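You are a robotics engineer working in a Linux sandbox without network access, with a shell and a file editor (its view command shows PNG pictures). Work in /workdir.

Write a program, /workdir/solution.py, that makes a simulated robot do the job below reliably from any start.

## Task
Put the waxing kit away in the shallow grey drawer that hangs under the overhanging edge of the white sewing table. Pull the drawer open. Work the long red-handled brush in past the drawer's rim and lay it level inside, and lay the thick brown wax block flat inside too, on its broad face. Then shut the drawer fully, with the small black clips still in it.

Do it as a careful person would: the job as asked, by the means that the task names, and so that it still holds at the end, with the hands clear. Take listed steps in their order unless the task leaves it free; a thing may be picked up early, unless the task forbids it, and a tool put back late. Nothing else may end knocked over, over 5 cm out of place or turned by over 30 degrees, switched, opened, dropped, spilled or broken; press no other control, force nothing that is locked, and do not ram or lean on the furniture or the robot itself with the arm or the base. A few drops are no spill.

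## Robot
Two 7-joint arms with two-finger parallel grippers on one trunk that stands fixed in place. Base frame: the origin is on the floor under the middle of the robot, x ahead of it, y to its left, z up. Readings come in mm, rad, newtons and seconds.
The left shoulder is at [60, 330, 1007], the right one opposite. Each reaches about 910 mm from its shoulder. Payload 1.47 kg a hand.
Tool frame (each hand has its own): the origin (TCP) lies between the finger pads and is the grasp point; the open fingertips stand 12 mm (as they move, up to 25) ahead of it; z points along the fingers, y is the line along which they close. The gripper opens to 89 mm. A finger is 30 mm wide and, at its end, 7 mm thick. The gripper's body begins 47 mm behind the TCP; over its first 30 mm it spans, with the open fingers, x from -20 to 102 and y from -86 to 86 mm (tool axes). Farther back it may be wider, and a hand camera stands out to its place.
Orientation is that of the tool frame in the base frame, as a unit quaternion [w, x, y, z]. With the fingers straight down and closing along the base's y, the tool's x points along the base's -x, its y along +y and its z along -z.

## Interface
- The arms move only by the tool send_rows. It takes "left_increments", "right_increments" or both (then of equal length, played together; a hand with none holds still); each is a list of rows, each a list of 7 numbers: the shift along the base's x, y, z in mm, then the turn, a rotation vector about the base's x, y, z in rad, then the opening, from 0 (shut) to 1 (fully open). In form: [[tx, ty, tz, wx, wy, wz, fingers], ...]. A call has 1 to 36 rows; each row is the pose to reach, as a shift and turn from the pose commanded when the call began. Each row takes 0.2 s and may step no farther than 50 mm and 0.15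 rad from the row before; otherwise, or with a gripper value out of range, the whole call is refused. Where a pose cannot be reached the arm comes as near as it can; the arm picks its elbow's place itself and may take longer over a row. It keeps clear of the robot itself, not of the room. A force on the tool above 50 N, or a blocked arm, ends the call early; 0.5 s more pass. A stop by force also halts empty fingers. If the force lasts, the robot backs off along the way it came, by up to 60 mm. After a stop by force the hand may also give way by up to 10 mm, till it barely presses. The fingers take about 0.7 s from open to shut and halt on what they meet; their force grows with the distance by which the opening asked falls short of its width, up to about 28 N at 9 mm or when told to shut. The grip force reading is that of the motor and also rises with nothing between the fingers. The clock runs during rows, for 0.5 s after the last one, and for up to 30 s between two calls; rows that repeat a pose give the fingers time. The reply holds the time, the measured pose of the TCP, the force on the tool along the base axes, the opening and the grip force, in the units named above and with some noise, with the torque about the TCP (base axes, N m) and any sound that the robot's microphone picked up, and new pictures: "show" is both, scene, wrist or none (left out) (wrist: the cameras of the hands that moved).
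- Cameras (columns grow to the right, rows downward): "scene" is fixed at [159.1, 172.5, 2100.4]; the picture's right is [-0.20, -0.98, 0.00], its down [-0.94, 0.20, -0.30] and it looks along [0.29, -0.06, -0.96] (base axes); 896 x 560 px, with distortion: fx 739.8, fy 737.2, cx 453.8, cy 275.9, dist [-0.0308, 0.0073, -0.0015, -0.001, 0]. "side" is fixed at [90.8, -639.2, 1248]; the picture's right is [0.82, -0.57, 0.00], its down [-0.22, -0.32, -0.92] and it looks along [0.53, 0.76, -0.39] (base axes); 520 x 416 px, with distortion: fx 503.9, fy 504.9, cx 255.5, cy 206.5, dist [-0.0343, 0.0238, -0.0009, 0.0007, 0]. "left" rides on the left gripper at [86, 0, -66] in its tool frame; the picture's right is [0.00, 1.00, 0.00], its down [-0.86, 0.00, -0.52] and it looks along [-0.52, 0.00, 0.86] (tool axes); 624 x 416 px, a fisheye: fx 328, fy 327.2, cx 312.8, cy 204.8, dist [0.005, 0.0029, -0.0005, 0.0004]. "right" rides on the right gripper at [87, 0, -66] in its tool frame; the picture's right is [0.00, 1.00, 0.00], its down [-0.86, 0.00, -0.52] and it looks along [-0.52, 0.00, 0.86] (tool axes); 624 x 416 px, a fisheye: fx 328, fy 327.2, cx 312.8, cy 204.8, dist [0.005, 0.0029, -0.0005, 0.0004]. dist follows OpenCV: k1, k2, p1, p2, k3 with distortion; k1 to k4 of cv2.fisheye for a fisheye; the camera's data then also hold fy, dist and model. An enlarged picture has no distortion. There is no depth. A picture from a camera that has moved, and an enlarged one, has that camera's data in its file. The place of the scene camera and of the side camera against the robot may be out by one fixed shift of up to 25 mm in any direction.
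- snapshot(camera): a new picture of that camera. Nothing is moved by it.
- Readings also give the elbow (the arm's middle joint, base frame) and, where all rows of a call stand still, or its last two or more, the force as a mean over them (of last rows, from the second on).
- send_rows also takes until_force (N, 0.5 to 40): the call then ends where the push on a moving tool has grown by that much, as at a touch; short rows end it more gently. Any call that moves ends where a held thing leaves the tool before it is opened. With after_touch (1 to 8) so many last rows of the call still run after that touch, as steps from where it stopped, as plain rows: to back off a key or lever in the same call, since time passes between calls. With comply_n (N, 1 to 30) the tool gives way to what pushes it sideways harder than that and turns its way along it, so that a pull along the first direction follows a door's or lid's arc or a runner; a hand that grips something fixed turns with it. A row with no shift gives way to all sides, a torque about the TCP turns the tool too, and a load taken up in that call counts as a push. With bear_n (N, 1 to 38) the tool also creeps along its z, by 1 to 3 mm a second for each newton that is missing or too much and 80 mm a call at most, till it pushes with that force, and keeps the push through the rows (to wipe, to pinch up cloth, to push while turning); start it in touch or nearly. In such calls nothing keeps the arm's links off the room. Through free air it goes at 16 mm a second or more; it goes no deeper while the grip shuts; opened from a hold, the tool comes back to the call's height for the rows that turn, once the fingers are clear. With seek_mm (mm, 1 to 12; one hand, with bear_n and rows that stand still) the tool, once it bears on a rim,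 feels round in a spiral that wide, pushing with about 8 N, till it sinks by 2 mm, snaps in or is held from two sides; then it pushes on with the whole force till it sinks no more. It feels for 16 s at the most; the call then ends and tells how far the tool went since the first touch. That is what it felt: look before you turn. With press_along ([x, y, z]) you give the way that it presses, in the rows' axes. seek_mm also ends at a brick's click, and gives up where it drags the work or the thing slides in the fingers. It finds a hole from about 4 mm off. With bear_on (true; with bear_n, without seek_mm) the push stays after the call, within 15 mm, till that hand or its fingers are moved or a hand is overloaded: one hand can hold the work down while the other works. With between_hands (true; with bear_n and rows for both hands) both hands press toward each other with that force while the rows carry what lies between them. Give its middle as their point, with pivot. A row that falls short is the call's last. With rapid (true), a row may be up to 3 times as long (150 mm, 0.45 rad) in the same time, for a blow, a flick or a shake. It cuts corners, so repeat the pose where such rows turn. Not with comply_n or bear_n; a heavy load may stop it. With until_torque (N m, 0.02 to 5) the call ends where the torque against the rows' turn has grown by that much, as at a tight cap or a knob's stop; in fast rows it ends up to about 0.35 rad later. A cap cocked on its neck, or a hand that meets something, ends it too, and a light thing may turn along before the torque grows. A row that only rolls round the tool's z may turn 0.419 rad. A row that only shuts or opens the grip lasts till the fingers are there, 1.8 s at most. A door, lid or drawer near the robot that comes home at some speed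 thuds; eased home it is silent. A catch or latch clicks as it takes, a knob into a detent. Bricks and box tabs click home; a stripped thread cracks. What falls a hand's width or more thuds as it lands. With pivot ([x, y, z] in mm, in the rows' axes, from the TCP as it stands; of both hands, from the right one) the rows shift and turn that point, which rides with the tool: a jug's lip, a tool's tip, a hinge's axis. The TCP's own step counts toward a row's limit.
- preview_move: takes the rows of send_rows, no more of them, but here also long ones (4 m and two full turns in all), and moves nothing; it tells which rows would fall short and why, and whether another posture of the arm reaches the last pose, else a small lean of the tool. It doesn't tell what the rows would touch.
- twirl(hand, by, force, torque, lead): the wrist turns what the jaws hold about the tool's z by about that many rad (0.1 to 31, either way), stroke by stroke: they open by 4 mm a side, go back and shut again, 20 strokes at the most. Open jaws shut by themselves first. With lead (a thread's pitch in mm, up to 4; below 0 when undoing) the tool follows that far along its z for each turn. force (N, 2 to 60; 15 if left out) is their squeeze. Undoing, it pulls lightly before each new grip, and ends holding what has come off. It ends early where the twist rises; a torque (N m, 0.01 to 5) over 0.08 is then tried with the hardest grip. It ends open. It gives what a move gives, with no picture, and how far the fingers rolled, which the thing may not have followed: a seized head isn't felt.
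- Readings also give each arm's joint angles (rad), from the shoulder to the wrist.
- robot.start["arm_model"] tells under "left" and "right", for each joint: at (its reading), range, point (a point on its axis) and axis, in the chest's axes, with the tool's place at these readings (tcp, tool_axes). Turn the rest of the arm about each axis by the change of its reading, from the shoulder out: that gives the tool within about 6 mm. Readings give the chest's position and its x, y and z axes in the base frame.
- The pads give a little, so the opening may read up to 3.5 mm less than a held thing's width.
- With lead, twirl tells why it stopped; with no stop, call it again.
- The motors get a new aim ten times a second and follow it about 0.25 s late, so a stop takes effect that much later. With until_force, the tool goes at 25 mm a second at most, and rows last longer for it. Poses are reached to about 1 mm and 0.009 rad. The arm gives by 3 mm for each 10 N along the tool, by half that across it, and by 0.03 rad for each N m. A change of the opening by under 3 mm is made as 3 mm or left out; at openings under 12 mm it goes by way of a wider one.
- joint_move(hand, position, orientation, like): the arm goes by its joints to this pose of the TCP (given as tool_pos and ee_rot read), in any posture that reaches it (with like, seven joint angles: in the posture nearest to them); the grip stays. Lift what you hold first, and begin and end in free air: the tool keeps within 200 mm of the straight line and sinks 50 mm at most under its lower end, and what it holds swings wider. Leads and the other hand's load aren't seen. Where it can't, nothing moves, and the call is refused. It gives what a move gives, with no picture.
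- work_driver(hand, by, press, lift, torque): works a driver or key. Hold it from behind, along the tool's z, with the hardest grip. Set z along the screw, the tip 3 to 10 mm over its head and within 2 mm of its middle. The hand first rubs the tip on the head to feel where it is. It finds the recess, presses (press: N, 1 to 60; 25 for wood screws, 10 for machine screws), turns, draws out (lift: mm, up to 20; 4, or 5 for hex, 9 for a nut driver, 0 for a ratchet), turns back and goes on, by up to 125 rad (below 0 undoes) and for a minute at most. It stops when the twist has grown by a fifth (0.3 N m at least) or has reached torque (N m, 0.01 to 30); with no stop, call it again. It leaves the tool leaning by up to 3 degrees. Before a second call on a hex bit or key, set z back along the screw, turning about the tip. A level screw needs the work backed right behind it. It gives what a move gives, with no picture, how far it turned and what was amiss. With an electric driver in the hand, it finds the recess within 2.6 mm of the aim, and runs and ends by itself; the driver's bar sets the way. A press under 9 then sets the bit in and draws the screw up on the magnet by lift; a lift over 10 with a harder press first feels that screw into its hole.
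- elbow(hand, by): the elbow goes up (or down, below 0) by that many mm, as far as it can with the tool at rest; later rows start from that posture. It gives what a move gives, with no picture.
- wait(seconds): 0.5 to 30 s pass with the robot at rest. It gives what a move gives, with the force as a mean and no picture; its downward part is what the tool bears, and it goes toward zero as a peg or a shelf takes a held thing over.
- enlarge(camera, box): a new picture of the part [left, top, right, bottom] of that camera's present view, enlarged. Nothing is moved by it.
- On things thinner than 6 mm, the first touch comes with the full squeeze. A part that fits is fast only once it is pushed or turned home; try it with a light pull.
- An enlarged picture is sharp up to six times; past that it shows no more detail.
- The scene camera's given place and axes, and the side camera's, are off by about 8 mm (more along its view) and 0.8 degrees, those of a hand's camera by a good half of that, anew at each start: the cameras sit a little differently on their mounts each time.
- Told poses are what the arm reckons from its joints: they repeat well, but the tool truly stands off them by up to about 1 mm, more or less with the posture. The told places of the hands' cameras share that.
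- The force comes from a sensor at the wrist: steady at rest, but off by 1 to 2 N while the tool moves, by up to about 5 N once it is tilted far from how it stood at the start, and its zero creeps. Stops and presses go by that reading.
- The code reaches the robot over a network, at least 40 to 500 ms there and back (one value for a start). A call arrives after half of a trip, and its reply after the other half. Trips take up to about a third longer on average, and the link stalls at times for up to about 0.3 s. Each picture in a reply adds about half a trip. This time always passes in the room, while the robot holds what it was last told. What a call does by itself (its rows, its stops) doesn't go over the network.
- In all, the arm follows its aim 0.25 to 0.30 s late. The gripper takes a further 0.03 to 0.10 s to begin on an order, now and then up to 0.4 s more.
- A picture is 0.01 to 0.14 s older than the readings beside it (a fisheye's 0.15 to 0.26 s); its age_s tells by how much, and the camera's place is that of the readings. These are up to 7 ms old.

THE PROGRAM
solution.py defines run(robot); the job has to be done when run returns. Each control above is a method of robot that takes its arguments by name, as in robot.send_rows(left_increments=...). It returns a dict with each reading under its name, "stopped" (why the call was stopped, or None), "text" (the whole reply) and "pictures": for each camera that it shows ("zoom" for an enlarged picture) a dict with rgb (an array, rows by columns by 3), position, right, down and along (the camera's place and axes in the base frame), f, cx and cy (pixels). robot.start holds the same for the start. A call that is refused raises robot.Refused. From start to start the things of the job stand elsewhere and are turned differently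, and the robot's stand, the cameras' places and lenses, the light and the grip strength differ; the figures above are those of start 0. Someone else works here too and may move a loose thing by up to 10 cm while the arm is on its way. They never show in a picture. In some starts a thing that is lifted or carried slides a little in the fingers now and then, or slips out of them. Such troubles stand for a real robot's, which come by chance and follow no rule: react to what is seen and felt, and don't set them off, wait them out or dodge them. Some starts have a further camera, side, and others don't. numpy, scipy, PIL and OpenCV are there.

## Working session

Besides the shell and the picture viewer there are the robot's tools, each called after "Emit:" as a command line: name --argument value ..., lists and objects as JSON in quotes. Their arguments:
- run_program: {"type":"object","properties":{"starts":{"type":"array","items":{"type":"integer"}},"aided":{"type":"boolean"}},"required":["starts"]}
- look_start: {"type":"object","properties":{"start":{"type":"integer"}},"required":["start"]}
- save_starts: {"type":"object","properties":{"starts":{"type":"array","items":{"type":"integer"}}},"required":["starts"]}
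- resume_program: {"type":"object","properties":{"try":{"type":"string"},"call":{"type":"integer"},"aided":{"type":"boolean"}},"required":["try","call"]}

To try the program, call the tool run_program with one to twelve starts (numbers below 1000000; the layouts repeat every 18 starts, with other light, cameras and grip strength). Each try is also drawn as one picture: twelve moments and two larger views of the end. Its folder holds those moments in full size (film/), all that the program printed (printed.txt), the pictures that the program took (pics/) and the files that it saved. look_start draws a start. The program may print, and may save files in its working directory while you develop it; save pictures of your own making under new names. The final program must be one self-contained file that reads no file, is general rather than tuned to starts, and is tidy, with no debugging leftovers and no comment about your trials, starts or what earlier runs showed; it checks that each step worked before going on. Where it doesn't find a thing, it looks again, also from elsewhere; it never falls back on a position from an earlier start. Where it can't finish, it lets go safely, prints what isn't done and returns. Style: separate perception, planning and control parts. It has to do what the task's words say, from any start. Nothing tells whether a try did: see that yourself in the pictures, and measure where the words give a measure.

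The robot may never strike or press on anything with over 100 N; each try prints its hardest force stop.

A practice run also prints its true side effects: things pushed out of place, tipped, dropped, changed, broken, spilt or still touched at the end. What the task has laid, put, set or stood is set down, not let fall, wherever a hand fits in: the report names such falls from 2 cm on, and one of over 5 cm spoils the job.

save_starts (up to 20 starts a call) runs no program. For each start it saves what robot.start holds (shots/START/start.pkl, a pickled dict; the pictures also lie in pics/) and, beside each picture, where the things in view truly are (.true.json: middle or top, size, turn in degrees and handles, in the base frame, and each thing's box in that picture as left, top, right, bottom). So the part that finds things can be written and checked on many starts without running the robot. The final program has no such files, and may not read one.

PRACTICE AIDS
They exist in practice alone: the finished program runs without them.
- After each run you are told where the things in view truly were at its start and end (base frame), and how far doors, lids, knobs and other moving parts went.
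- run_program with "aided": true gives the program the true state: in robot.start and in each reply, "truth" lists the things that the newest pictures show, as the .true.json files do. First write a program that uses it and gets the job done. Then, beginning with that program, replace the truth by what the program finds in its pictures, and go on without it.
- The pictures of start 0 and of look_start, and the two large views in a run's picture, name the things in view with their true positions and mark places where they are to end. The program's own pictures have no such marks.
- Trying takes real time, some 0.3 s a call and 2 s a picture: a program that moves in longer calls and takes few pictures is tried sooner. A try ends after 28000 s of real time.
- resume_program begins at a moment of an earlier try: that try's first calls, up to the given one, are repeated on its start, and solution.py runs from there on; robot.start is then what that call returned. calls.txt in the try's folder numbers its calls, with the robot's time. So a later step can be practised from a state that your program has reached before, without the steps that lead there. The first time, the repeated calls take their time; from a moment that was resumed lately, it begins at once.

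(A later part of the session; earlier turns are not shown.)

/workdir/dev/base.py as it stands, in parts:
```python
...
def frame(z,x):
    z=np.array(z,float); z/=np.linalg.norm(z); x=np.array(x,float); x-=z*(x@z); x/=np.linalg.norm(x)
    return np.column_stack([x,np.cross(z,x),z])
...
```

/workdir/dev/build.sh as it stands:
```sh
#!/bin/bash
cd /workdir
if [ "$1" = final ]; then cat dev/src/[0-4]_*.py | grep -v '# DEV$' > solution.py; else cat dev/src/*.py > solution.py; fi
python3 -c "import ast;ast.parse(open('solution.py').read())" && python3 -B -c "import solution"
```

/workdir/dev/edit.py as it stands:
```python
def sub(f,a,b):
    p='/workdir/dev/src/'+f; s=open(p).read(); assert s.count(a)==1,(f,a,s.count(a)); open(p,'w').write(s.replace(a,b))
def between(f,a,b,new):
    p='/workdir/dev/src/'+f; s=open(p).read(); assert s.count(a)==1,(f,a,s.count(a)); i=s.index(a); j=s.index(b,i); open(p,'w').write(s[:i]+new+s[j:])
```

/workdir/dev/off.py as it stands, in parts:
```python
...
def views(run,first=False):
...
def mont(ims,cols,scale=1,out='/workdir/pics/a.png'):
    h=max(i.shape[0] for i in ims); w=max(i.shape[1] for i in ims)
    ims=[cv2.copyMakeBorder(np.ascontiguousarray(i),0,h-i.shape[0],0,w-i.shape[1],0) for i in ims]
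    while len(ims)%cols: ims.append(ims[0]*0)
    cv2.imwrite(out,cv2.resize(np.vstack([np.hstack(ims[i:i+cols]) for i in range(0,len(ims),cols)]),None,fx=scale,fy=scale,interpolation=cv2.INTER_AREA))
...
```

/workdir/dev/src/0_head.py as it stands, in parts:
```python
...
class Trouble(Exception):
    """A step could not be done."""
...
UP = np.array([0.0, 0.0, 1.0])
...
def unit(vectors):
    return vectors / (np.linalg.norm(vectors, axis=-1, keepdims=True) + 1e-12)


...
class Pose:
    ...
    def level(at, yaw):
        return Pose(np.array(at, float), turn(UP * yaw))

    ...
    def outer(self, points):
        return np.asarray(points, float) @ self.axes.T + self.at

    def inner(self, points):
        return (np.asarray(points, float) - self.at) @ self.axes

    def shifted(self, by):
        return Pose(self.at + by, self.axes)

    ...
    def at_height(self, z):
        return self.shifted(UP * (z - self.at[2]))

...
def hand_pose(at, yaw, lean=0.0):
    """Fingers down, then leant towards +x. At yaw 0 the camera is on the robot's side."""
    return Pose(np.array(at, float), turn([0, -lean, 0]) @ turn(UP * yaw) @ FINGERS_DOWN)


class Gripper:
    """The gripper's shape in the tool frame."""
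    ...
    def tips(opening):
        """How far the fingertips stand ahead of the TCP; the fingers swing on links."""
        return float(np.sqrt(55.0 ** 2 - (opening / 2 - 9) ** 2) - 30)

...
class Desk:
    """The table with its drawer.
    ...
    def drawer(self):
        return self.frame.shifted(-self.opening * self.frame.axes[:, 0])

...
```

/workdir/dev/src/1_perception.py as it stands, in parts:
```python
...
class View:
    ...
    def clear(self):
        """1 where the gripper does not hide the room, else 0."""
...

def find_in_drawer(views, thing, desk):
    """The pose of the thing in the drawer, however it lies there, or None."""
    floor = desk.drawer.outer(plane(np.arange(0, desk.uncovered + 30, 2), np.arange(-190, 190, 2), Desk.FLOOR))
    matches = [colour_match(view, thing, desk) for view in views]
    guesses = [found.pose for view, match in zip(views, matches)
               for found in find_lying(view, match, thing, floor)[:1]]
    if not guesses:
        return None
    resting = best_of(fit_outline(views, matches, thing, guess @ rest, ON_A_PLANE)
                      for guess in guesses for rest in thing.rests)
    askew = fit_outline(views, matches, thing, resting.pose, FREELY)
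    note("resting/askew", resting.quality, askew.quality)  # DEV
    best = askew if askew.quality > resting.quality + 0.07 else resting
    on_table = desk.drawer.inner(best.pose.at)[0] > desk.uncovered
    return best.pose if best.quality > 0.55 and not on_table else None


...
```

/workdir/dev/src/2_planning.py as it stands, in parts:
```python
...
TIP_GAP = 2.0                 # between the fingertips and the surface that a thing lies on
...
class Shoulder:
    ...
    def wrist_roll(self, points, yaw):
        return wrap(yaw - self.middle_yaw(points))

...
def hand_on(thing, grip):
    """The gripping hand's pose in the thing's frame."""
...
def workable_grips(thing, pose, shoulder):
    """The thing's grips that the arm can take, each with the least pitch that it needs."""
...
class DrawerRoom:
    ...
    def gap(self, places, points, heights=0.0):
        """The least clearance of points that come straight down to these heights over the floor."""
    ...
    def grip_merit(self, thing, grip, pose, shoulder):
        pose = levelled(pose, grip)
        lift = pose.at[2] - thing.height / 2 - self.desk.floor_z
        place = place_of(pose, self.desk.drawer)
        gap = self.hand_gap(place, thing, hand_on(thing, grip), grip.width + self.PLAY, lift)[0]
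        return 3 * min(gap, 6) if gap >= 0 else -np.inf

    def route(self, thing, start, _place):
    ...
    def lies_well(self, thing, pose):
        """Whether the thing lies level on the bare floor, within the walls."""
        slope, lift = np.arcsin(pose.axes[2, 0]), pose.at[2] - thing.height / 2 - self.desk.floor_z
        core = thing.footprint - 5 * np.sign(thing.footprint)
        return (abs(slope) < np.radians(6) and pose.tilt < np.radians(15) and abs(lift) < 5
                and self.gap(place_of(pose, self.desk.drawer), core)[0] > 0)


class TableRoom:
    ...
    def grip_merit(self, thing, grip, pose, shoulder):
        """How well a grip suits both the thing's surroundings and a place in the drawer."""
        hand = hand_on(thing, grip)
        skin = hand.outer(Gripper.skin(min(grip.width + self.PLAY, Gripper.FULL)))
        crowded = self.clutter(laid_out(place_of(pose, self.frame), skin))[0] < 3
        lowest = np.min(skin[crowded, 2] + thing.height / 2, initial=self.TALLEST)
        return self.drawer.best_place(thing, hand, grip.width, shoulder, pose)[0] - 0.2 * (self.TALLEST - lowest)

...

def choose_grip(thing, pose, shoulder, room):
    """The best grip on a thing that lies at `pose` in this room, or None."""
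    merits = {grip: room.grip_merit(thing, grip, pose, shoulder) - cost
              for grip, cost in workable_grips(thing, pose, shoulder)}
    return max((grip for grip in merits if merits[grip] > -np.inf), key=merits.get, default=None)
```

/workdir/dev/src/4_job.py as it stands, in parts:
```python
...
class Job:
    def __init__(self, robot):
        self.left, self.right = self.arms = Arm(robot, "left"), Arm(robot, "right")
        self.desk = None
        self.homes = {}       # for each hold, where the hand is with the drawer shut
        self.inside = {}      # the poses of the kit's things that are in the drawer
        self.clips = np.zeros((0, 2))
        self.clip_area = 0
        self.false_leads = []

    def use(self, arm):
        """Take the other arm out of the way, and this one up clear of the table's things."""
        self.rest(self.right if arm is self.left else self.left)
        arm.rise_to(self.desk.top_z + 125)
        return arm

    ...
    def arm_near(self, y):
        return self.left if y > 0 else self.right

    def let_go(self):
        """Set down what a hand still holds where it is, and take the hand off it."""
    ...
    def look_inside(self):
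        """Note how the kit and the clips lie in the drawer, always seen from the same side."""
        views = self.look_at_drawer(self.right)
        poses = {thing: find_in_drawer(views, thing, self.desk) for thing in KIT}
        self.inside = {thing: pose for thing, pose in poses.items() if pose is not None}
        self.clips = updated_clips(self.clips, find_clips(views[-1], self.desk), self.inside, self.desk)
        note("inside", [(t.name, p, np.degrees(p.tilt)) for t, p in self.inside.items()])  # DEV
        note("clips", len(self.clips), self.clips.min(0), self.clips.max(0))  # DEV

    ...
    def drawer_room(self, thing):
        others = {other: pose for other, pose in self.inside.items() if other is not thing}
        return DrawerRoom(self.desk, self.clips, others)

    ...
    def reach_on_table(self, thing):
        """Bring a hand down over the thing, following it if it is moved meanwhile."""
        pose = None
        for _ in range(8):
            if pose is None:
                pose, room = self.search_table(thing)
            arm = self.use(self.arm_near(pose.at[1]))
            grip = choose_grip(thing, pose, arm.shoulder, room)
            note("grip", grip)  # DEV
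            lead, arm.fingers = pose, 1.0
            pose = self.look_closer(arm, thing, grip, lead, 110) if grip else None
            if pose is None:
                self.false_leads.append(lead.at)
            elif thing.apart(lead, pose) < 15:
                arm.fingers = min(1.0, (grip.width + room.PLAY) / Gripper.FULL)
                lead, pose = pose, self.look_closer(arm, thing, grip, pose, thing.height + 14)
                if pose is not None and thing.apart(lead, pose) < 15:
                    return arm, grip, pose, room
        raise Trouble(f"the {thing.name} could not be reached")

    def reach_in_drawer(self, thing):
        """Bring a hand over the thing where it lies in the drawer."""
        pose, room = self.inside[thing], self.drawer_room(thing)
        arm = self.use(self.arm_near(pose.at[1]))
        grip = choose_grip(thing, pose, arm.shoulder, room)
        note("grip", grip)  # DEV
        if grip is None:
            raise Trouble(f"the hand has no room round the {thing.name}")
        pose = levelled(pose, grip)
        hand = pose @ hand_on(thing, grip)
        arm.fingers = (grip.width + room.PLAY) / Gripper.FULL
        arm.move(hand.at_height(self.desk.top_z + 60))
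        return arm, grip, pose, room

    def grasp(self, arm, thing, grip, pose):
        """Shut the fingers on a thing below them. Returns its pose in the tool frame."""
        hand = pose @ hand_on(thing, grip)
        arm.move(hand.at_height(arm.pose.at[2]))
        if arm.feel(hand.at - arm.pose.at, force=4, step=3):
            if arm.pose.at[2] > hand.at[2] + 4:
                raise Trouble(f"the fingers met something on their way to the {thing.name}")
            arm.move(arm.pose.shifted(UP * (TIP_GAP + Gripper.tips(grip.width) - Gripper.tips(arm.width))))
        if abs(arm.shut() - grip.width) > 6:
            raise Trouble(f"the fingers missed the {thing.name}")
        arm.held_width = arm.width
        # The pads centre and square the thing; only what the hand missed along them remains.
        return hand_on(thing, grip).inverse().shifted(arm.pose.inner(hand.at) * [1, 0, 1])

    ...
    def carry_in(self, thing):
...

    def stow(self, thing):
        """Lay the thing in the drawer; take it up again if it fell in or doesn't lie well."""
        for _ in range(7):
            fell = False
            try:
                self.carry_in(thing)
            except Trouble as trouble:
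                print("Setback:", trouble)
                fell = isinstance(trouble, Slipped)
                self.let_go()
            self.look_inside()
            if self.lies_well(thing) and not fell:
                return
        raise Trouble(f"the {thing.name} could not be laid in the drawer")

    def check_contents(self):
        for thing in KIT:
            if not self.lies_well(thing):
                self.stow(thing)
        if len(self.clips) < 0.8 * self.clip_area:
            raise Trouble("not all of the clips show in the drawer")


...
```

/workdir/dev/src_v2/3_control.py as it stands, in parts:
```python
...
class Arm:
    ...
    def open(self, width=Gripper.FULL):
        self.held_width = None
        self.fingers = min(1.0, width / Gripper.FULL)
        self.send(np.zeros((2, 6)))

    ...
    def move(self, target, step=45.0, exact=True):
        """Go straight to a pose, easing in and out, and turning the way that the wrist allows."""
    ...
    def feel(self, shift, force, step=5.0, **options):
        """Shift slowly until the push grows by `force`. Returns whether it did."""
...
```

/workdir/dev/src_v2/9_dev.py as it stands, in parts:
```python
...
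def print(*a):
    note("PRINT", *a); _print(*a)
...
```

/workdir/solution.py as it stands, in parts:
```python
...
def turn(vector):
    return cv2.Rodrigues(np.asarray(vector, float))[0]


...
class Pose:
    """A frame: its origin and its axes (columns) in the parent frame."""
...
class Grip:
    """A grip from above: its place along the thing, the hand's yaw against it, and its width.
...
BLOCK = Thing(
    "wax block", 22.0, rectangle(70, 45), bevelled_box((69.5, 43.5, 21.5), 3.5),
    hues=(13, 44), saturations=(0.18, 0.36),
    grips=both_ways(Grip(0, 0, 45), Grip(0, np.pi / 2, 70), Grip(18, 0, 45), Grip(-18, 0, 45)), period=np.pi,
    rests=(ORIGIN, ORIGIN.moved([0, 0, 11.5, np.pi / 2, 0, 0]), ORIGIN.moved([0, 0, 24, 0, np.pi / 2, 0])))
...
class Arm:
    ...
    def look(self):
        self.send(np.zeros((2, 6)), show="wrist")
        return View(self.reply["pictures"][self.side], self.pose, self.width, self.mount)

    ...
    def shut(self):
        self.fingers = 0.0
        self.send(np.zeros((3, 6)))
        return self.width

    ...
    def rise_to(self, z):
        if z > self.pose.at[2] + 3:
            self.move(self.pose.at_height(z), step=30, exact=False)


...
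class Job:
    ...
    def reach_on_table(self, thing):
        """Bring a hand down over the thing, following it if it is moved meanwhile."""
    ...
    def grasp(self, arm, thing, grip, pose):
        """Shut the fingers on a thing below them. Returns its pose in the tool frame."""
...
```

View /workdir/pics/a.png

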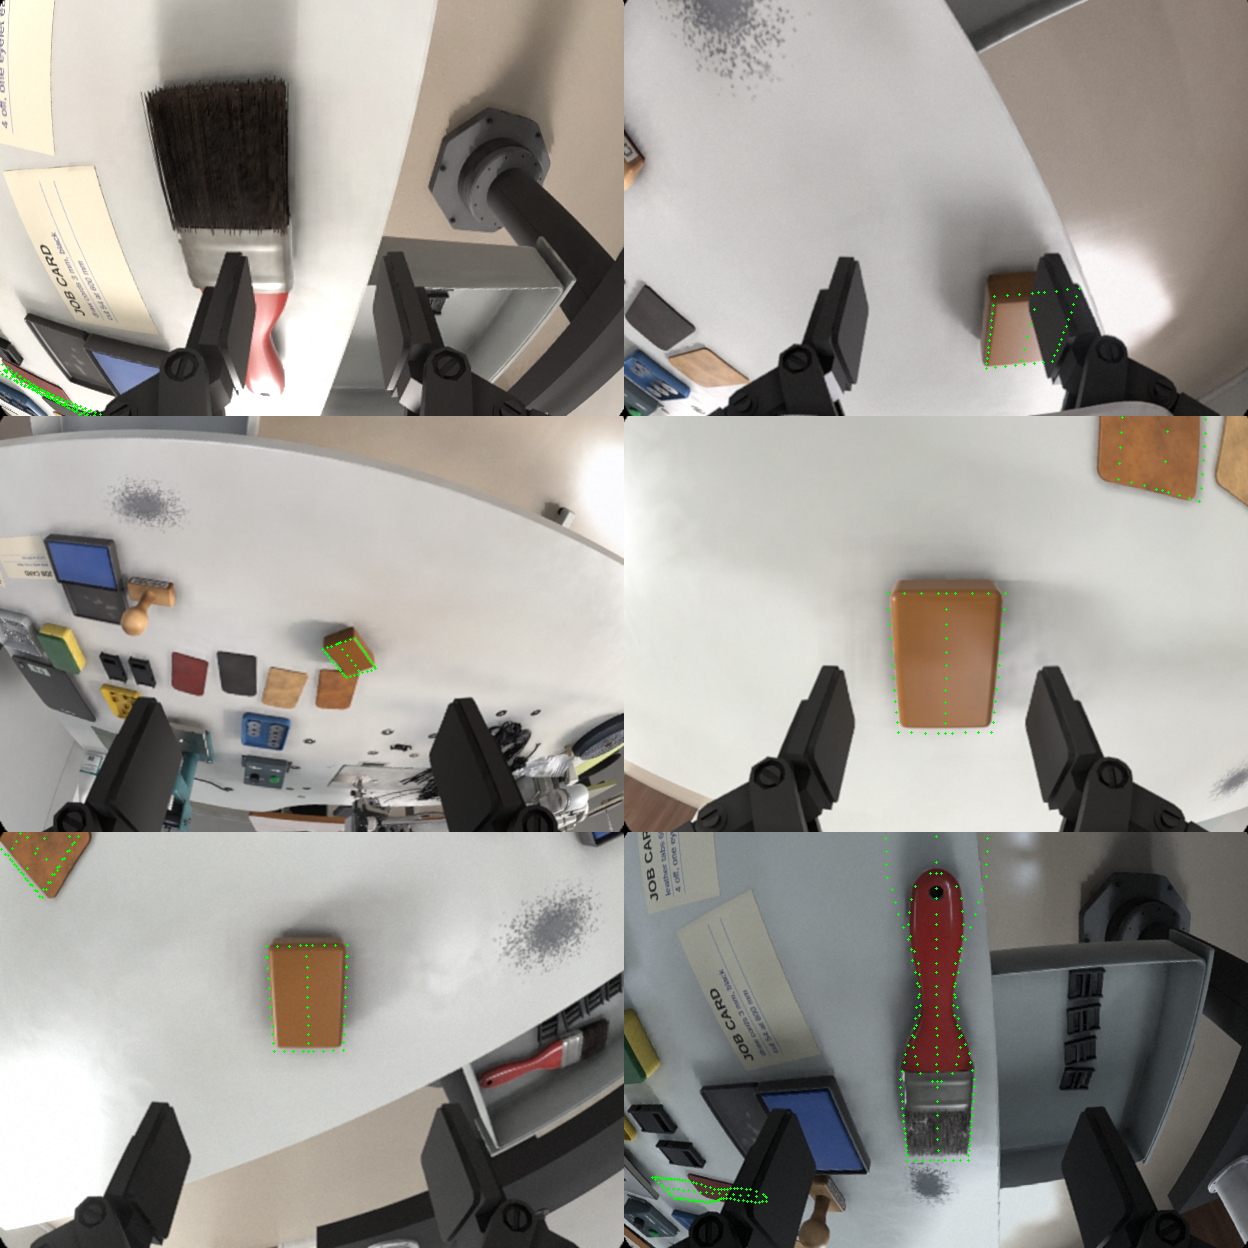

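```bash
cd /workdir && cat > /tmp/t.py <<'E'
exec(open('/workdir/dev/edit.py').read())
H,PE,PL,C,J='0_head.py','1_perception.py','2_planning.py','3_control.py','4_job.py'
sub(PL,"        return 3 * min(gap, 6) if gap >= 0 else -np.inf\n","""        return 3 * min(gap, 6) - 20 * (gap <= 0) if gap > -6 else -np.inf

    def tipping_stroke(self, pose, shoulder):
        \"\"\"The start and end of a push by shut fingers that tips a thing off its edge.\"\"\"
        way = unit(pose.axes[:, 2] * [1, 1, 0])
        yaw = min(np.arctan2(way[1], way[0]) + [np.pi / 2, -np.pi / 2],
                  key=lambda yaw: abs(shoulder.wrist_roll(pose.at, yaw)))
        top = 2 * pose.at[2] - self.desk.floor_z
        over = hand_pose(pose.at, yaw).at_height(top - 10 + Gripper.tips(0))

        def clearance(stroke):
            skin = self.desk.drawer.inner(np.vstack([hand.outer(Gripper.skin(0)) for hand in stroke]))
            return self.gap(np.zeros((1, 3)), skin, skin[:, 2] - Desk.FLOOR)[0]

        return max(([over.shifted(-30 * side), over.shifted(10 * side)] for side in (way, -way)), key=clearance)
""")
between(PL,"def choose_grip(","    return max((grip for",'''def choose_grip(thing, pose, shoulder, room, missed):
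    """The best grip on a thing at `pose` in this room, or None. Grips that have missed count for less."""
    merits = {grip: room.grip_merit(thing, grip, pose, shoulder) - cost - 12 * missed.count((grip.along, grip.width))
              for grip, cost in workable_grips(thing, pose, shoulder)}
''')
p='/workdir/dev/src/'+J; s=open(p).read(); s=s.replace("choose_grip(thing, pose, arm.shoulder, room)","choose_grip(thing, pose, arm.shoulder, room, self.missed_grips)"); open(p,'w').write(s)
sub(J,"        self.false_leads = []\n","        self.false_leads, self.missed_grips = [], []\n")
sub(J,'''        hand = pose @ hand_on(thing, grip)
        arm.move(hand.at_height(arm.pose.at[2]))
''','''        hand = pose @ hand_on(thing, grip)
        self.missed_grips.append((grip.along, grip.width))
        arm.move(hand.at_height(arm.pose.at[2]))
''')
sub(J,"            if arm.pose.at[2] > hand.at[2] + 4:\n","            if arm.pose.at[2] > hand.at[2] + thing.height / 2 - 2 * TIP_GAP:\n")
sub(J,"        arm.held_width = arm.width\n","        arm.held_width = arm.width\n        self.missed_grips.clear()\n")
between(J,"    def stow(","    def check_contents",'''    def tip_over(self, thing):
        pose = self.inside[thing]
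        arm = self.use(self.arm_near(pose.at[1]))
        start, end = self.drawer_room(thing).tipping_stroke(pose, arm.shoulder)
        arm.fingers = 0.0
        arm.move(start.at_height(self.desk.top_z + 60))
        if not arm.feel(start.at - arm.pose.at, force=4):
            arm.feel(end.at - start.at, force=6, step=3)
        arm.feel(UP * 60, force=8)
        arm.fingers = 0.3

    def stow(self, thing):
        """Lay the thing in the drawer; take it up again if it fell in or doesn't lie well."""
        fell = False
        for _ in range(8):
            try:
                if thing in self.inside and self.inside[thing].tilt > np.radians(60):
                    self.tip_over(thing)
                    fell = True
                else:
                    self.carry_in(thing)
                    fell = False
            except Trouble as trouble:
                print("Setback:", trouble)
                fell = fell or isinstance(trouble, Slipped)
                self.let_go()
            self.look_inside()
            if self.lies_well(thing) and not fell:
                return
        if not self.lies_well(thing):
            raise Trouble(f"the {thing.name} could not be laid in the drawer")
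        print(f"Not done: the {thing.name} lies where it fell, as it could not be taken up again")

''')
E
python3 /tmp/t.py && dev/build.sh && grep -n "" runs/014_start101/log.txt | cut -c1-120 | sed 's/ q\[[^]]*\]//' | sed -n 70,104p
```

```text
70:58 t166  r n6 d[-93,-15,0]  -> [492.1,-69.4,994.7] F[0.0,-0.2,-0.2] w88.3   
71:59 VIEW 15 
72:# opening 238.40 237.40
73:# resting/askew 0.90 0.91
74:# inside ((brush <468.4 -73.3 719.9 @-102.1> 0.00))
75:# clips 6088 (80.00 -127.00) (171.00 36.00)
76:60 t170 cpu0.7 r n1 d[0,0,0]  -> [359.6,-420.1,1040.3] F[0.1,0.0,0.0] w88.3   
77:61 t174  l n20 d[280,-190,40]  -> [640.0,229.2,1080.4] F[0.1,-0.2,0.0] w89.0   
78:62 VIEW 16 
79:# sighting wax block <715.5 254.3 831.4 @55.4> 0.95 1.00
80:# grip G(0 0 w45 p0)
81:63 t181 cpu1.7 l n13 d[76,25,-125]  -> [715.9,254.1,955.5] F[0.4,-0.1,-0.2] w89.0   
82:64 VIEW 17 
83:# closer wax block <715.9 254.9 831.4 @55.0> 0.96 1.00
84:65 t184  l n5 d[0,1,-74]  -> [715.8,255.0,882.3] F[0.4,0.3,0.2] w66.9   
85:66 VIEW 18 
86:# closer wax block <716.1 253.9 831.4 @54.0> 0.96 1.00
87:67 t187  l n3 d[0,-1,0]  -> [715.9,254.6,882.2] F[0.4,0.1,0.2] w66.9   
88:68 t191  l n13 d[0,-1,-36] {'until_force': 4} -> [716.3,253.6,844.7] F[0.2,0.2,0.0] w66.9 q[0.1,0.8,0.0,1.2,-0.0,1.1,
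89:69 t192  l n3 d[0,0,0]  -> [716.6,253.6,845.5] F[0.0,-0.3,0.3] w44.8   
90:70 t194  l n5 d[0,0,35]  -> [715.7,254.0,880.3] F[0.2,-0.3,-0.8] w44.8   
91:71 t196  l n4 d[-30,0,0]  -> [685.5,253.5,880.6] F[0.1,0.3,-0.7] w44.8   
92:72 t198  l n4 d[1,0,0]  -> [686.5,253.6,880.8] F[0.4,-0.2,-0.7] w44.8   
93:73 t202  l n18 d[-21,-261,0]  -> [665.2,-6.3,880.0] F[0.4,0.2,-0.9] w44.8   
94:74 t205  l n9 d[-108,-13,0]  -> [557.3,-19.8,880.7] F[0.4,0.2,-0.4] w44.8   
95:75 VIEW 19 
96:# in hand <557.2 -19.9 866.6 @47.5> <557.4 -19.7 864.3 @47.5> 1.40 0.94 0.89
97:# place 11.02 <190.0 80.0 -18.0 @47.5> <557.1 -19.1 722.4 @47.5>
98:76 t208  l n3 d[0,1,0]  -> [557.1,-18.6,880.3] F[0.4,0.0,-0.4] w44.8   
99:77 t214  l n27 d[0,-1,-131] {'until_force': 5} -> [557.1,-19.3,750.0] F[0.3,0.0,-0.7] w44.8 q[0.5,0.7,0.1,1.6,-0.1,0.
100:78 t216  l n13 d[0,0,-19] {'until_force': 5} -> [557.7,-19.8,741.2] F[0.2,-0.1,0.0] w44.8 q[0.5,0.8,0.1,1.6,-0.1,0.8
101:# touch (0.59 -0.64 4.80)
102:79 t218  l n2 d[0,0,0]  -> [556.8,-19.7,741.4] F[0.2,-0.2,-0.3] w51.8   
103:80 t222  l n16 d[0,0,80] {'until_force': 8} -> [556.4,-19.6,821.6] F[0.8,0.0,-0.1] w51.8 q[0.5,0.6,0.2,1.6,-0.1,0.9,
104:81 t225  l n11 d[0,0,169]  -> [556.8,-19.7,990.5] F[0.1,0.0,-0.5] w51.8   
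```

```bash
cd /workdir && cat > dev/edge_test.py <<'E'

# ---- practice set-up: stand the block on its edge in the drawer ----
_stow = Job.stow
def _stow2(self, thing):
    if thing is BLOCK and not hasattr(self, "stood"):
        self.stood = True
        arm, _, pose, room = self.reach_on_table(BLOCK)
        yaw = min((np.pi / 2, -np.pi / 2), key=lambda y: np.cos(pose.yaw + y))
        grip = Grip(0, yaw, 70, np.radians(-18))
        arm.fingers = 1.0; arm.rise_to(self.desk.top_z + 110)
        arm.move((pose @ hand_on(BLOCK, grip)).shifted(UP * 60))
        in_hand = self.grasp(arm, BLOCK, grip, pose)
        arm.rise_to(self.desk.top_z + 90)
        arm.move(Pose(arm.pose.at, arm.pose.axes @ turn([0, np.radians(80), 0])))
        arm.feel(-UP * 90, force=4, step=3)
        at = (arm.pose @ in_hand).at
        arm.open(); arm.rise_to(self.desk.top_z + 130)
        arm.fingers = 0.7
        hy = min((pose.yaw, pose.yaw + np.pi), key=lambda y: abs(arm.shoulder.wrist_roll(at, y)))
        arm.move(hand_pose([at[0], at[1], self.desk.top_z + 130], hy)); arm.look()
        arm.feel(-UP * 85, force=4); arm.shut(); arm.rise_to(self.desk.top_z + 90)
        x, y, a = PLACES[int(abs(self.desk.frame.at[1]) > 25)]
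        arm.move(self.desk.drawer @ hand_pose([x, y, 170], np.radians(a)))
        arm.feel(-UP * 170, force=4); arm.open(32); arm.feel(UP * 100, force=8)
        self.look_inside()
    _stow(self, thing)
PLACES = [(205, 70, 90), (95, 70, 170)]
Job.stow = _stow2
E
dev/build.sh && cat dev/edge_test.py >> solution.py
```

```text
(no output)
```

Emit:
run_program --starts '[104,105]' --aided true

```text
start 104: the program ran to its end; ended at 191 s after 68 calls; force stops 0; side effects: none; picture: runs/015_start104/film.png
truly, at the start (base frame, mm): sewing table drawer middle [710.0, -50.0, 727.0], slid to 0.0 (shut 0.0, open 240.0); paint brush middle [656.0, -342.0, 828.0], turned 77.0 degrees; leather wax block middle [744.0, 184.0, 831.0], turned -71.0 degrees; draw cord job card middle [752.0, -233.0, 820.0], turned -84.0 degrees; ink pad middle [775.0, -100.0, 828.0], turned -90.0 degrees; leather tab job card middle [775.0, -372.0, 820.0], turned -98.0 degrees
truly, at the end (base frame, mm): sewing table drawer middle [472.0, -50.0, 727.0], slid to 237.8 (shut 0.0, open 240.0); paint brush middle [417.0, -24.0, 720.0], turned -103.0 degrees; leather wax block middle [744.0, 184.0, 831.0], turned -71.0 degrees; rubber stamp middle [770.0, 0.0, 859.0], turned -90.0 degrees; leather tab middle [926.0, 115.0, 821.0], turned -87.0 degrees; leather tab middle [946.0, 189.0, 821.0], turned -94.0 degrees; leather tab middle [928.0, 272.0, 821.0], turned -83.0 degrees; leather tab middle [952.0, 31.0, 821.0], turned -99.0 degrees; ink pad middle [775.0, -100.0, 828.0], turned -90.0 degrees; buckle tongue middle [951.0, -55.0, 826.0], turned -90.0 degrees; wound bobbin middle [1060.0, 191.0, 829.0], turned -90.0 degrees; wound bobbin middle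 [1060.0, 148.0, 829.0], turned -90.0 degrees; snap buckle middle [974.0, -55.0, 826.0], turned -90.0 degrees; empty bobbin middle [1100.0, 191.0, 829.0], turned -90.0 degrees; bobbin tray middle [1100.0, 170.0, 828.0], turned -91.0 degrees; empty bobbin middle [1100.0, 148.0, 829.0], turned -90.0 degrees
truly, parts that move: sewing table drawer slides from 0 (shut) to 240 (open) mm: 0 at the start, 0 to 237.9 on the way, 237.8 at the end
Stopped, as the left arm falls short of its aim. Not done: lay the wax block in it, check what is in it, shut the drawer

start 105: the program ran to its end; ended at 261 s after 95 calls; force stops 0; side effects: none; picture: runs/015_start105/film.png
truly, at the start (base frame, mm): sewing table drawer middle [710.0, -50.0, 727.0], slid to 0.0 (shut 0.0, open 240.0); paint brush middle [642.0, -106.0, 828.0], turned -79.0 degrees; leather wax block middle [708.0, 156.0, 831.0], turned -83.0 degrees
truly, at the end (base frame, mm): sewing table drawer middle [472.0, -50.0, 727.0], slid to 237.3 (shut 0.0, open 240.0); paint brush middle [517.0, -26.0, 720.0], turned -76.0 degrees; sewing table drawer floor top [478.0, -50.0, 711.0], turned -90.0 degrees; leather wax block middle [708.0, 156.0, 831.0], turned -83.0 degrees; rubber stamp middle [770.0, 0.0, 859.0], turned -90.0 degrees; leather tab middle [926.0, 115.0, 821.0], turned -87.0 degrees; leather tab middle [946.0, 189.0, 821.0], turned -94.0 degrees; leather tab middle [928.0, 272.0, 821.0], turned -83.0 degrees; ink pad middle [775.0, -100.0, 828.0], turned -90.0 degrees; leather tab middle [952.0, 31.0, 821.0], turned -99.0 degrees; buckle tongue middle [951.0, -55.0, 826.0], turned -90.0 degrees; snap buckle middle [974.0, -55.0, 826.0], turned -90.0 degrees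; wound bobbin middle [1060.0, 148.0, 829.0], turned -90.0 degrees; wound bobbin middle [1060.0, 191.0, 829.0], turned -90.0 degrees; ladder lock middle [468.0, -30.0, 715.0], turned -100.0 degrees; buckle tongue middle [956.0, -115.0, 826.0], turned -90.0 degrees
truly, parts that move: sewing table drawer slides from 0 (shut) to 240 (open) mm: 0 at the start, 0 to 237.3 on the way, 237.3 at the end; left buckle barb slides from 0 (shut) to 4 (open) mm: -0 at the start, -0 to -0 on the way, -0 at the end; right buckle barb slides from 0 (shut) to 4 (open) mm: -0 at the start, -0 to -0 on the way, -0 at the end
Setback: what the right hand held has left the fingers
Stopped, as the left arm falls short of its aim. Not done: lay the wax block in it, check what is in it, shut the drawer
```

Emit:
run_program --starts '[107,6]' --aided true

```text
start 107: the program ran to its end; ended at 198 s after 74 calls; force stops 0; side effects: none; picture: runs/016_start107/film.png
truly, at the start (base frame, mm): sewing table drawer middle [660.0, 0.0, 727.0], slid to 0.0 (shut 0.0, open 240.0); paint brush middle [579.0, -49.0, 828.0], turned 99.0 degrees; leather wax block middle [569.0, 281.0, 831.0], turned -169.0 degrees; draw cord job card middle [702.0, -183.0, 820.0], turned -84.0 degrees; ink pad middle [725.0, -50.0, 828.0], turned -90.0 degrees; rubber stamp middle [720.0, 50.0, 859.0], turned -90.0 degrees; leather tab job card middle [725.0, -322.0, 820.0], turned -98.0 degrees
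truly, at the end (base frame, mm): sewing table drawer middle [421.0, 0.0, 727.0], slid to 238.3 (shut 0.0, open 240.0); paint brush middle [365.0, 25.0, 720.0], turned -102.0 degrees; sewing table drawer floor top [427.0, 0.0, 711.0], turned -90.0 degrees; leather wax block middle [562.0, 289.0, 831.0], turned -172.0 degrees; rubber stamp middle [720.0, 50.0, 859.0], turned -90.0 degrees; leather tab middle [878.0, 322.0, 821.0], turned -83.0 degrees; leather tab middle [876.0, 165.0, 821.0], turned -87.0 degrees; leather tab middle [896.0, 239.0, 821.0], turned -94.0 degrees; ink pad middle [725.0, -50.0, 828.0], turned -90.0 degrees; ladder lock middle [417.0, 20.0, 715.0], turned -100.0 degrees; leather tab middle [902.0, 81.0, 821.0], turned -99.0 degrees; ladder lock middle [417.0, -22.0, 715.0], turned -83.0 degrees; leather tab job card middle [725.0, -322.0, 820.0], turned -98.0 degrees; ladder lock middle [417.0, -64.0, 715.0], turned -85.0 degrees; buckle tongue middle [901.0, -5.0, 826.0], turned -90.0 degrees; left buckle barb middle [914.0, 8.0, 826.0], slid to -0.0 (shut 0.0, open 4.0)
truly, parts that move: sewing table drawer slides from 0 (shut) to 240 (open) mm: 0 at the start, 0 to 238.3 on the way, 238.3 at the end; left buckle barb slides from 0 (shut) to 4 (open) mm: -0 at the start, -0 to -0 on the way, -0 at the end; right buckle barb slides from 0 (shut) to 4 (open) mm: -0 at the start, -0 to -0 on the way, -0 at the end
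Stopped, as what the left hand held has left the fingers. Not done: lay the wax block in it, check what is in it, shut the drawer

start 6: the program ran to its end; ended at 558 s after 167 calls; force stops 0; side effects: wax block doesn't lie flat; picture: runs/016_start6/film.png
truly, at the start (base frame, mm): sewing table drawer middle [660.0, -100.0, 727.0], slid to 0.0 (shut 0.0, open 240.0); paint brush middle [616.0, -391.0, 828.0], turned 76.0 degrees; leather wax block middle [627.0, 210.0, 831.0], turned -20.0 degrees; rubber stamp middle [720.0, -50.0, 859.0], turned -90.0 degrees; draw cord job card middle [702.0, -283.0, 820.0], turned -84.0 degrees; ink pad middle [725.0, -150.0, 828.0], turned -90.0 degrees
truly, at the end (base frame, mm): sewing table drawer middle [422.0, -100.0, 727.0], slid to 238.1 (shut 0.0, open 240.0); paint brush middle [371.0, -74.0, 720.0], turned -103.0 degrees; sewing table drawer floor top [427.0, -100.0, 711.0], turned -90.0 degrees; leather wax block middle [345.0, -37.0, 742.0], turned -48.0 degrees; ladder lock middle [417.0, -80.0, 715.0], turned -100.0 degrees; ladder lock middle [417.0, -122.0, 715.0], turned -83.0 degrees; ladder lock middle [417.0, -164.0, 715.0], turned -85.0 degrees; ladder lock middle [417.0, -206.0, 715.0], turned -91.0 degrees; rubber stamp middle [720.0, -50.0, 859.0], turned -90.0 degrees; ink pad middle [725.0, -150.0, 828.0], turned -90.0 degrees; draw cord job card middle [702.0, -283.0, 820.0], turned -84.0 degrees
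truly, parts that move: sewing table drawer slides from 0 (shut) to 240 (open) mm: 0 at the start, 0 to 238.1 on the way, 238.1 at the end; right buckle barb slides from 0 (shut) to 4 (open) mm: -0 at the start, -0 to -0 on the way, -0 at the end; digital scale tare button slides from 0 (shut) to 2 (open) mm: -0 at the start, -0 to -0 on the way, -0 at the end
Setback: the fingers missed the wax block
Stopped, as the wax block could not be laid in the drawer. Not done: lay the wax block in it, check what is in it, shut the drawer
```

```bash
cd /workdir && python3 dev/sum.py 015;  python3 dev/sum.py 016; grep -B4 -A12 Setback runs/015_start105/log.txt | sed 's/ q\[[^]]*\]//' | cut -c1-130
```

```text
104 desk(-0.6 -0.6 0.4 @-0.3) o238+0.0 c5980 G(-37 0 w24 p0) h(0 1 0 t6 q0.97) m7 z-1.0 o238+0.0 q0.88/0.90 c5844 G(0 0 w45 p8) Stopped,as the left arm falls short of its aim. Not done: lay the wax block in it,check what is in it,shut the drawer
105 desk(-0.6 -2.5 -0.3 @-0.7) o238+1.0 c6163 G(-37 180 w24 p0) Setback: what the right hand held has left the fingers o238+1.5 c6145 G(-37 0 w24 p0) G(-37 180 w24 p0) h(0 -1 0 t3 q0.74) m7 z1.7 o238+1.5 q0.86/0.88 c6115 G(0 180 w45 p0) Stopped,as the left arm falls short of its aim. Not done: lay the wax block in it,check what is in it,shut the drawer
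6 desk(0.2 0.6 0.1 @-0.1) o238-0.5 c5936 G(-37 0 w24 p0) h(1 3 2 t2 q0.94) m6 z0.9 o238+0.5 q0.87/0.88 c5901 G(0 0 w45 p0) o238+0.0 q0.72/0.72 q0.73/0.90 c6119 o238-0.5 q0.73/0.72 q0.74/0.89 c6138 o238-0.5 q0.72/0.72 q0.73/0.89 c6111 o238+0.5 q0.72/0.71 q0.74/0.89 c6155 o238-0.5 q0.72/0.72 q0.74/0.90 c6094 o238-0.5 q0.72/0.71 q0.75/0.89 c6057 o238-0.5 q0.64/0.63 q0.65/0.88 c11212 G(0 0 w45 p0) Setback: the fingers missed the wax block o238-0.5 q0.70/0.67 q0.70/0.89 c11583 o238+0.0 q0.76/0.74 q0.72/0.91 c11591 Stopped,as the wax block could not be laid in the drawer. Not done: lay the wax block in it,check what is in it,shut the drawer
107 desk(-0.5 -0.3 0.2 @0.3) o238-1.0 c6090 G(-37 0 w24 p0) h(0 1 1 t2 q0.92) m7 z2.4 o238-1.0 q0.89/0.90 c6000 G(0 180 w45 p0) Stopped,as what the left hand held has left the fingers. Not done: lay the wax block in it,check what is in it,shut the drawer
43 t118  r n5 d[0,0,35]  -> [632.7,-68.8,881.9] F[-0.3,-0.1,-0.6] w26.4   
44 t119  r n3 d[-5,0,1]  -> [627.1,-69.4,882.5] F[0.3,-0.1,-0.7] w26.4   
45 t121  r n3 d[-2,0,0]  -> [625.0,-69.4,882.3] F[0.1,-0.3,-0.8] w26.4   
46 t123  r n7 d[1,82,0]  -> [626.0,13.3,882.5] F[0.0,-0.1,0.3] w0.0 STOP stopped in row 7 (right hand): the held thing left the to
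# PRINT Setback: what the right hand held has left the fingers
47 t124  r n2 d[0,0,0]  -> [626.1,12.9,882.5] F[-0.3,-0.2,0.5] w12.0   
48 t127  r n12 d[0,0,60] {'until_force': 10} -> [625.9,13.2,943.3] F[-0.1,-0.3,-0.2] w12.0   
49 t132  r n19 d[-45,-10,26]  -> [580.5,3.7,968.2] F[-0.3,-0.2,0.2] w88.8   
50 t136  r n19 d[-45,-11,27]  -> [535.8,-8.0,995.1] F[-0.4,0.2,0.0] w88.4   
51 VIEW 13 brush[636,-26,828]@-76/0 block[708,156,831]@-83/0
52 t140  r n6 d[-94,-13,0]  -> [442.0,-21.1,994.2] F[0.0,-0.4,-0.1] w88.8   
53 VIEW 14 brush[636,-26,828]@-76/0 block[708,156,831]@-83/0
# opening 238.08 239.58
# inside ()
# clips 6145 (129.00 -127.00) (169.00 38.00)
54 t146  r n21 d[145,-170,85]  -> [587.2,-190.8,1079.9] F[-0.2,-0.3,0.1] w88.4   
55 VIEW 15 brush[636,-26,828]@-76/0 block[708,156,831]@-83/0
```

```bash
cd /workdir && awk '/VIEW 2[0-9]/{f=1} f' runs/016_start6/log.txt | grep -v "resting\|opening\|clips" | sed 's/ q\[[^]]*\]//' | cut -c1-150 | sed -n '14,46p'; cat > /tmp/t.py <<'E'
exec(open('/workdir/dev/off.py').read())
V=views('016_start6'); k=[i for i,v in enumerate(V) if v.tag=='_stow2'][0]
mont([v.rgb[...,::-1] for v in (V[k],V[k+2],V[k+4],V[-1])],2)
E
python3 /tmp/t.py
```

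```text
# inside ((brush <370.1 -73.3 719.6 @-102.2> 0.00) (wax block <355.3 -29.4 747.1 @168.3> 88.17))
102 t327 cpu2.3 r n23 d[-31,69,-115]  -> [361.1,0.5,880.6] F[0.1,0.2,-0.1] w0.0   
103 t332  r n17 d[0,0,-83] {'until_force': 4} -> [360.4,-0.4,797.0] F[-0.1,0.5,-0.1] w0.0   
104 t336  r n14 d[-8,-39,0] {'until_force': 6} -> [352.8,-39.4,797.2] F[-0.2,0.7,0.3] w0.0   
105 t339  r n12 d[0,0,60] {'until_force': 8} -> [352.6,-39.7,857.3] F[-0.7,0.5,-0.1] w0.0   
106 t341  r n7 d[0,0,88]  -> [353.1,-39.8,945.3] F[-0.6,0.8,-0.1] w26.9   
107 t347  r n23 d[133,-15,50]  -> [485.7,-53.6,995.2] F[-0.4,0.3,0.1] w88.8   
108 VIEW 24 brush[368,-73,720]@-102/3 block[354,-29,744]@-13/92
109 t351  r n6 d[-93,-15,0]  -> [392.9,-69.7,995.0] F[-0.5,0.6,-0.1] w88.8   
110 VIEW 25 brush[368,-73,720]@-102/3 block[354,-29,744]@-13/92
# inside ((brush <370.0 -73.0 719.6 @-102.2> 0.00) (wax block <355.5 -29.0 748.3 @168.4> 88.73))
111 t360 cpu2.3 r n23 d[-32,70,-115]  -> [360.4,0.8,880.0] F[-0.6,0.1,0.3] w0.0   
112 t364  r n17 d[1,0,-80] {'until_force': 4} -> [361.7,-0.0,799.3] F[0.0,0.6,0.5] w0.0   
113 t368  r n14 d[-8,-39,0] {'until_force': 6} -> [354.0,-39.0,799.6] F[-0.4,0.2,0.4] w0.0   
114 t372  r n12 d[0,0,60] {'until_force': 8} -> [353.9,-39.0,859.9] F[-0.6,0.4,0.0] w0.0   
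115 t374  r n7 d[0,0,85]  -> [354.1,-38.6,945.0] F[-0.4,0.3,0.2] w26.9   
116 t379  r n23 d[132,-16,50]  -> [485.7,-54.6,994.8] F[-0.5,0.2,0.1] w88.4   
117 VIEW 26 brush[368,-73,720]@-102/3 block[354,-29,744]@-13/92
118 t383  r n6 d[-93,-14,0]  -> [392.6,-69.4,995.6] F[-0.2,0.4,-0.2] w88.4   
119 VIEW 27 brush[368,-73,720]@-102/3 block[354,-29,744]@-13/92
# inside ((brush <370.3 -73.1 719.6 @-102.1> 0.00) (wax block <355.5 -29.2 747.3 @-11.6> 88.23))
120 t392 cpu2.4 r n23 d[-31,70,-115]  -> [361.3,0.8,880.1] F[-0.3,0.2,0.2] w0.0   
121 t397  r n17 d[0,-1,-82] {'until_force': 4} -> [360.9,0.2,797.6] F[-0.5,0.3,0.4] w0.0   
122 t401  r n14 d[-8,-39,0] {'until_force': 6} -> [353.5,-39.1,797.9] F[-0.1,0.3,0.1] w0.0   
123 t404  r n12 d[0,0,60] {'until_force': 8} -> [354.0,-39.5,857.7] F[0.3,0.4,0.1] w0.0   
124 t406  r n7 d[0,0,87]  -> [353.5,-39.1,945.8] F[-0.4,0.4,0.0] w26.9   
125 t412  r n23 d[132,-15,49]  -> [486.4,-54.4,994.8] F[-0.1,0.2,0.2] w88.8   
126 VIEW 28 brush[368,-73,720]@-102/3 block[354,-29,744]@-13/92
127 t416  r n6 d[-94,-15,0]  -> [392.1,-69.1,995.7] F[-0.2,0.2,0.3] w88.8   
128 VIEW 29 brush[368,-73,720]@-102/3 block[354,-29,744]@-13/92
# inside ((brush <370.2 -73.2 719.6 @-102.1> 0.00) (wax block <355.5 -29.2 747.3 @-11.9> 87.88))
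129 t425 cpu2.3 r n23 d[-31,69,-116]  -> [361.6,0.0,879.8] F[0.0,0.6,-0.1] w0.0   
130 t429  r n17 d[0,0,-82] {'until_force': 4} -> [361.0,0.2,797.6] F[-0.4,0.4,-0.1] w0.0   
```

View /workdir/pics/a.png

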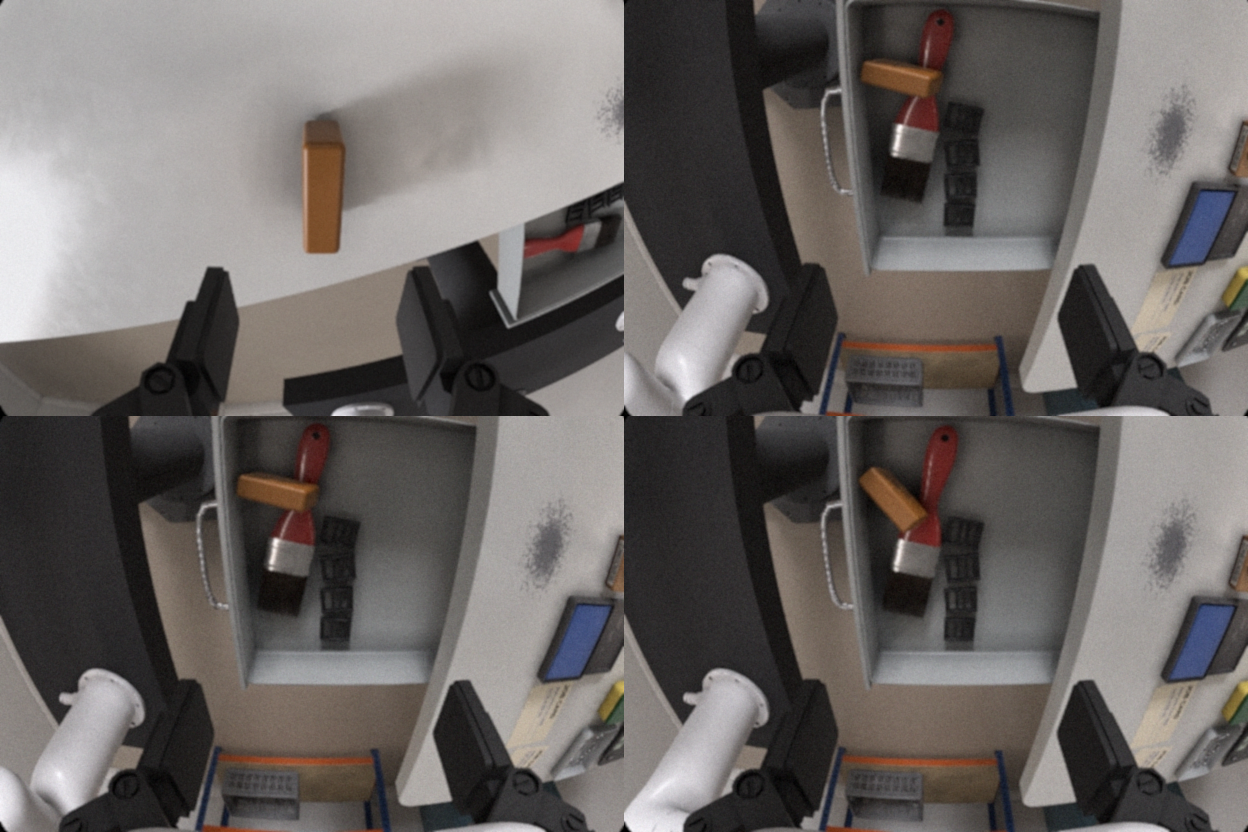

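```bash
cd /workdir && cat > /tmp/t.py <<'E'
exec(open('/workdir/dev/edit.py').read())
H,PE,PL,C,J='0_head.py','1_perception.py','2_planning.py','3_control.py','4_job.py'
sub(PL,"    def tipping_stroke(self, pose, shoulder):","    def tipping_stroke(self, thing, pose, shoulder):")
sub(PL,'''        top = 2 * pose.at[2] - self.desk.floor_z
        over = hand_pose(pose.at, yaw).at_height(top - 10 + Gripper.tips(0))
''','''        upper_half = np.max(thing.footprint @ pose.axes[2, :2])
        over = hand_pose(pose.at + UP * (0.45 * upper_half + Gripper.tips(0)), yaw)
''')
sub(J,"tipping_stroke(pose, arm.shoulder)","tipping_stroke(thing, pose, arm.shoulder)")
sub(PE,"def find_in_drawer(views, thing, desk):","def find_in_drawer(views, thing, desk, last_pose=None):")
sub(PE,"    if not guesses:\n        return None\n    resting","    guesses += [last_pose] if last_pose else []\n    if not guesses:\n        return None\n    resting")
sub(PE,"    guesses += [last_pose] if last_pose else []\n","    if last_pose is not None:\n        guesses.append(Pose.level(last_pose.at, last_pose.yaw).at_height(desk.floor_z + thing.height / 2))\n")
sub(J,"find_in_drawer(views, thing, self.desk) for","find_in_drawer(views, thing, self.desk, self.inside.get(thing)) for")
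E
python3 /tmp/t.py; sed -i 's/PLACES\[int(abs(self.desk.frame.at\[1\]) > 25)\]/PLACES[int(arm.robot.start["pictures"]["scene"]["rgb"].sum()) % 3]/; s/^PLACES = .*/PLACES = [(190, 80, 90), (95, 70, 170), (180, 85, 0)]/' dev/edge_test.py; dev/build.sh && cat dev/edge_test.py >> solution.py
```

```text
(no output)
```

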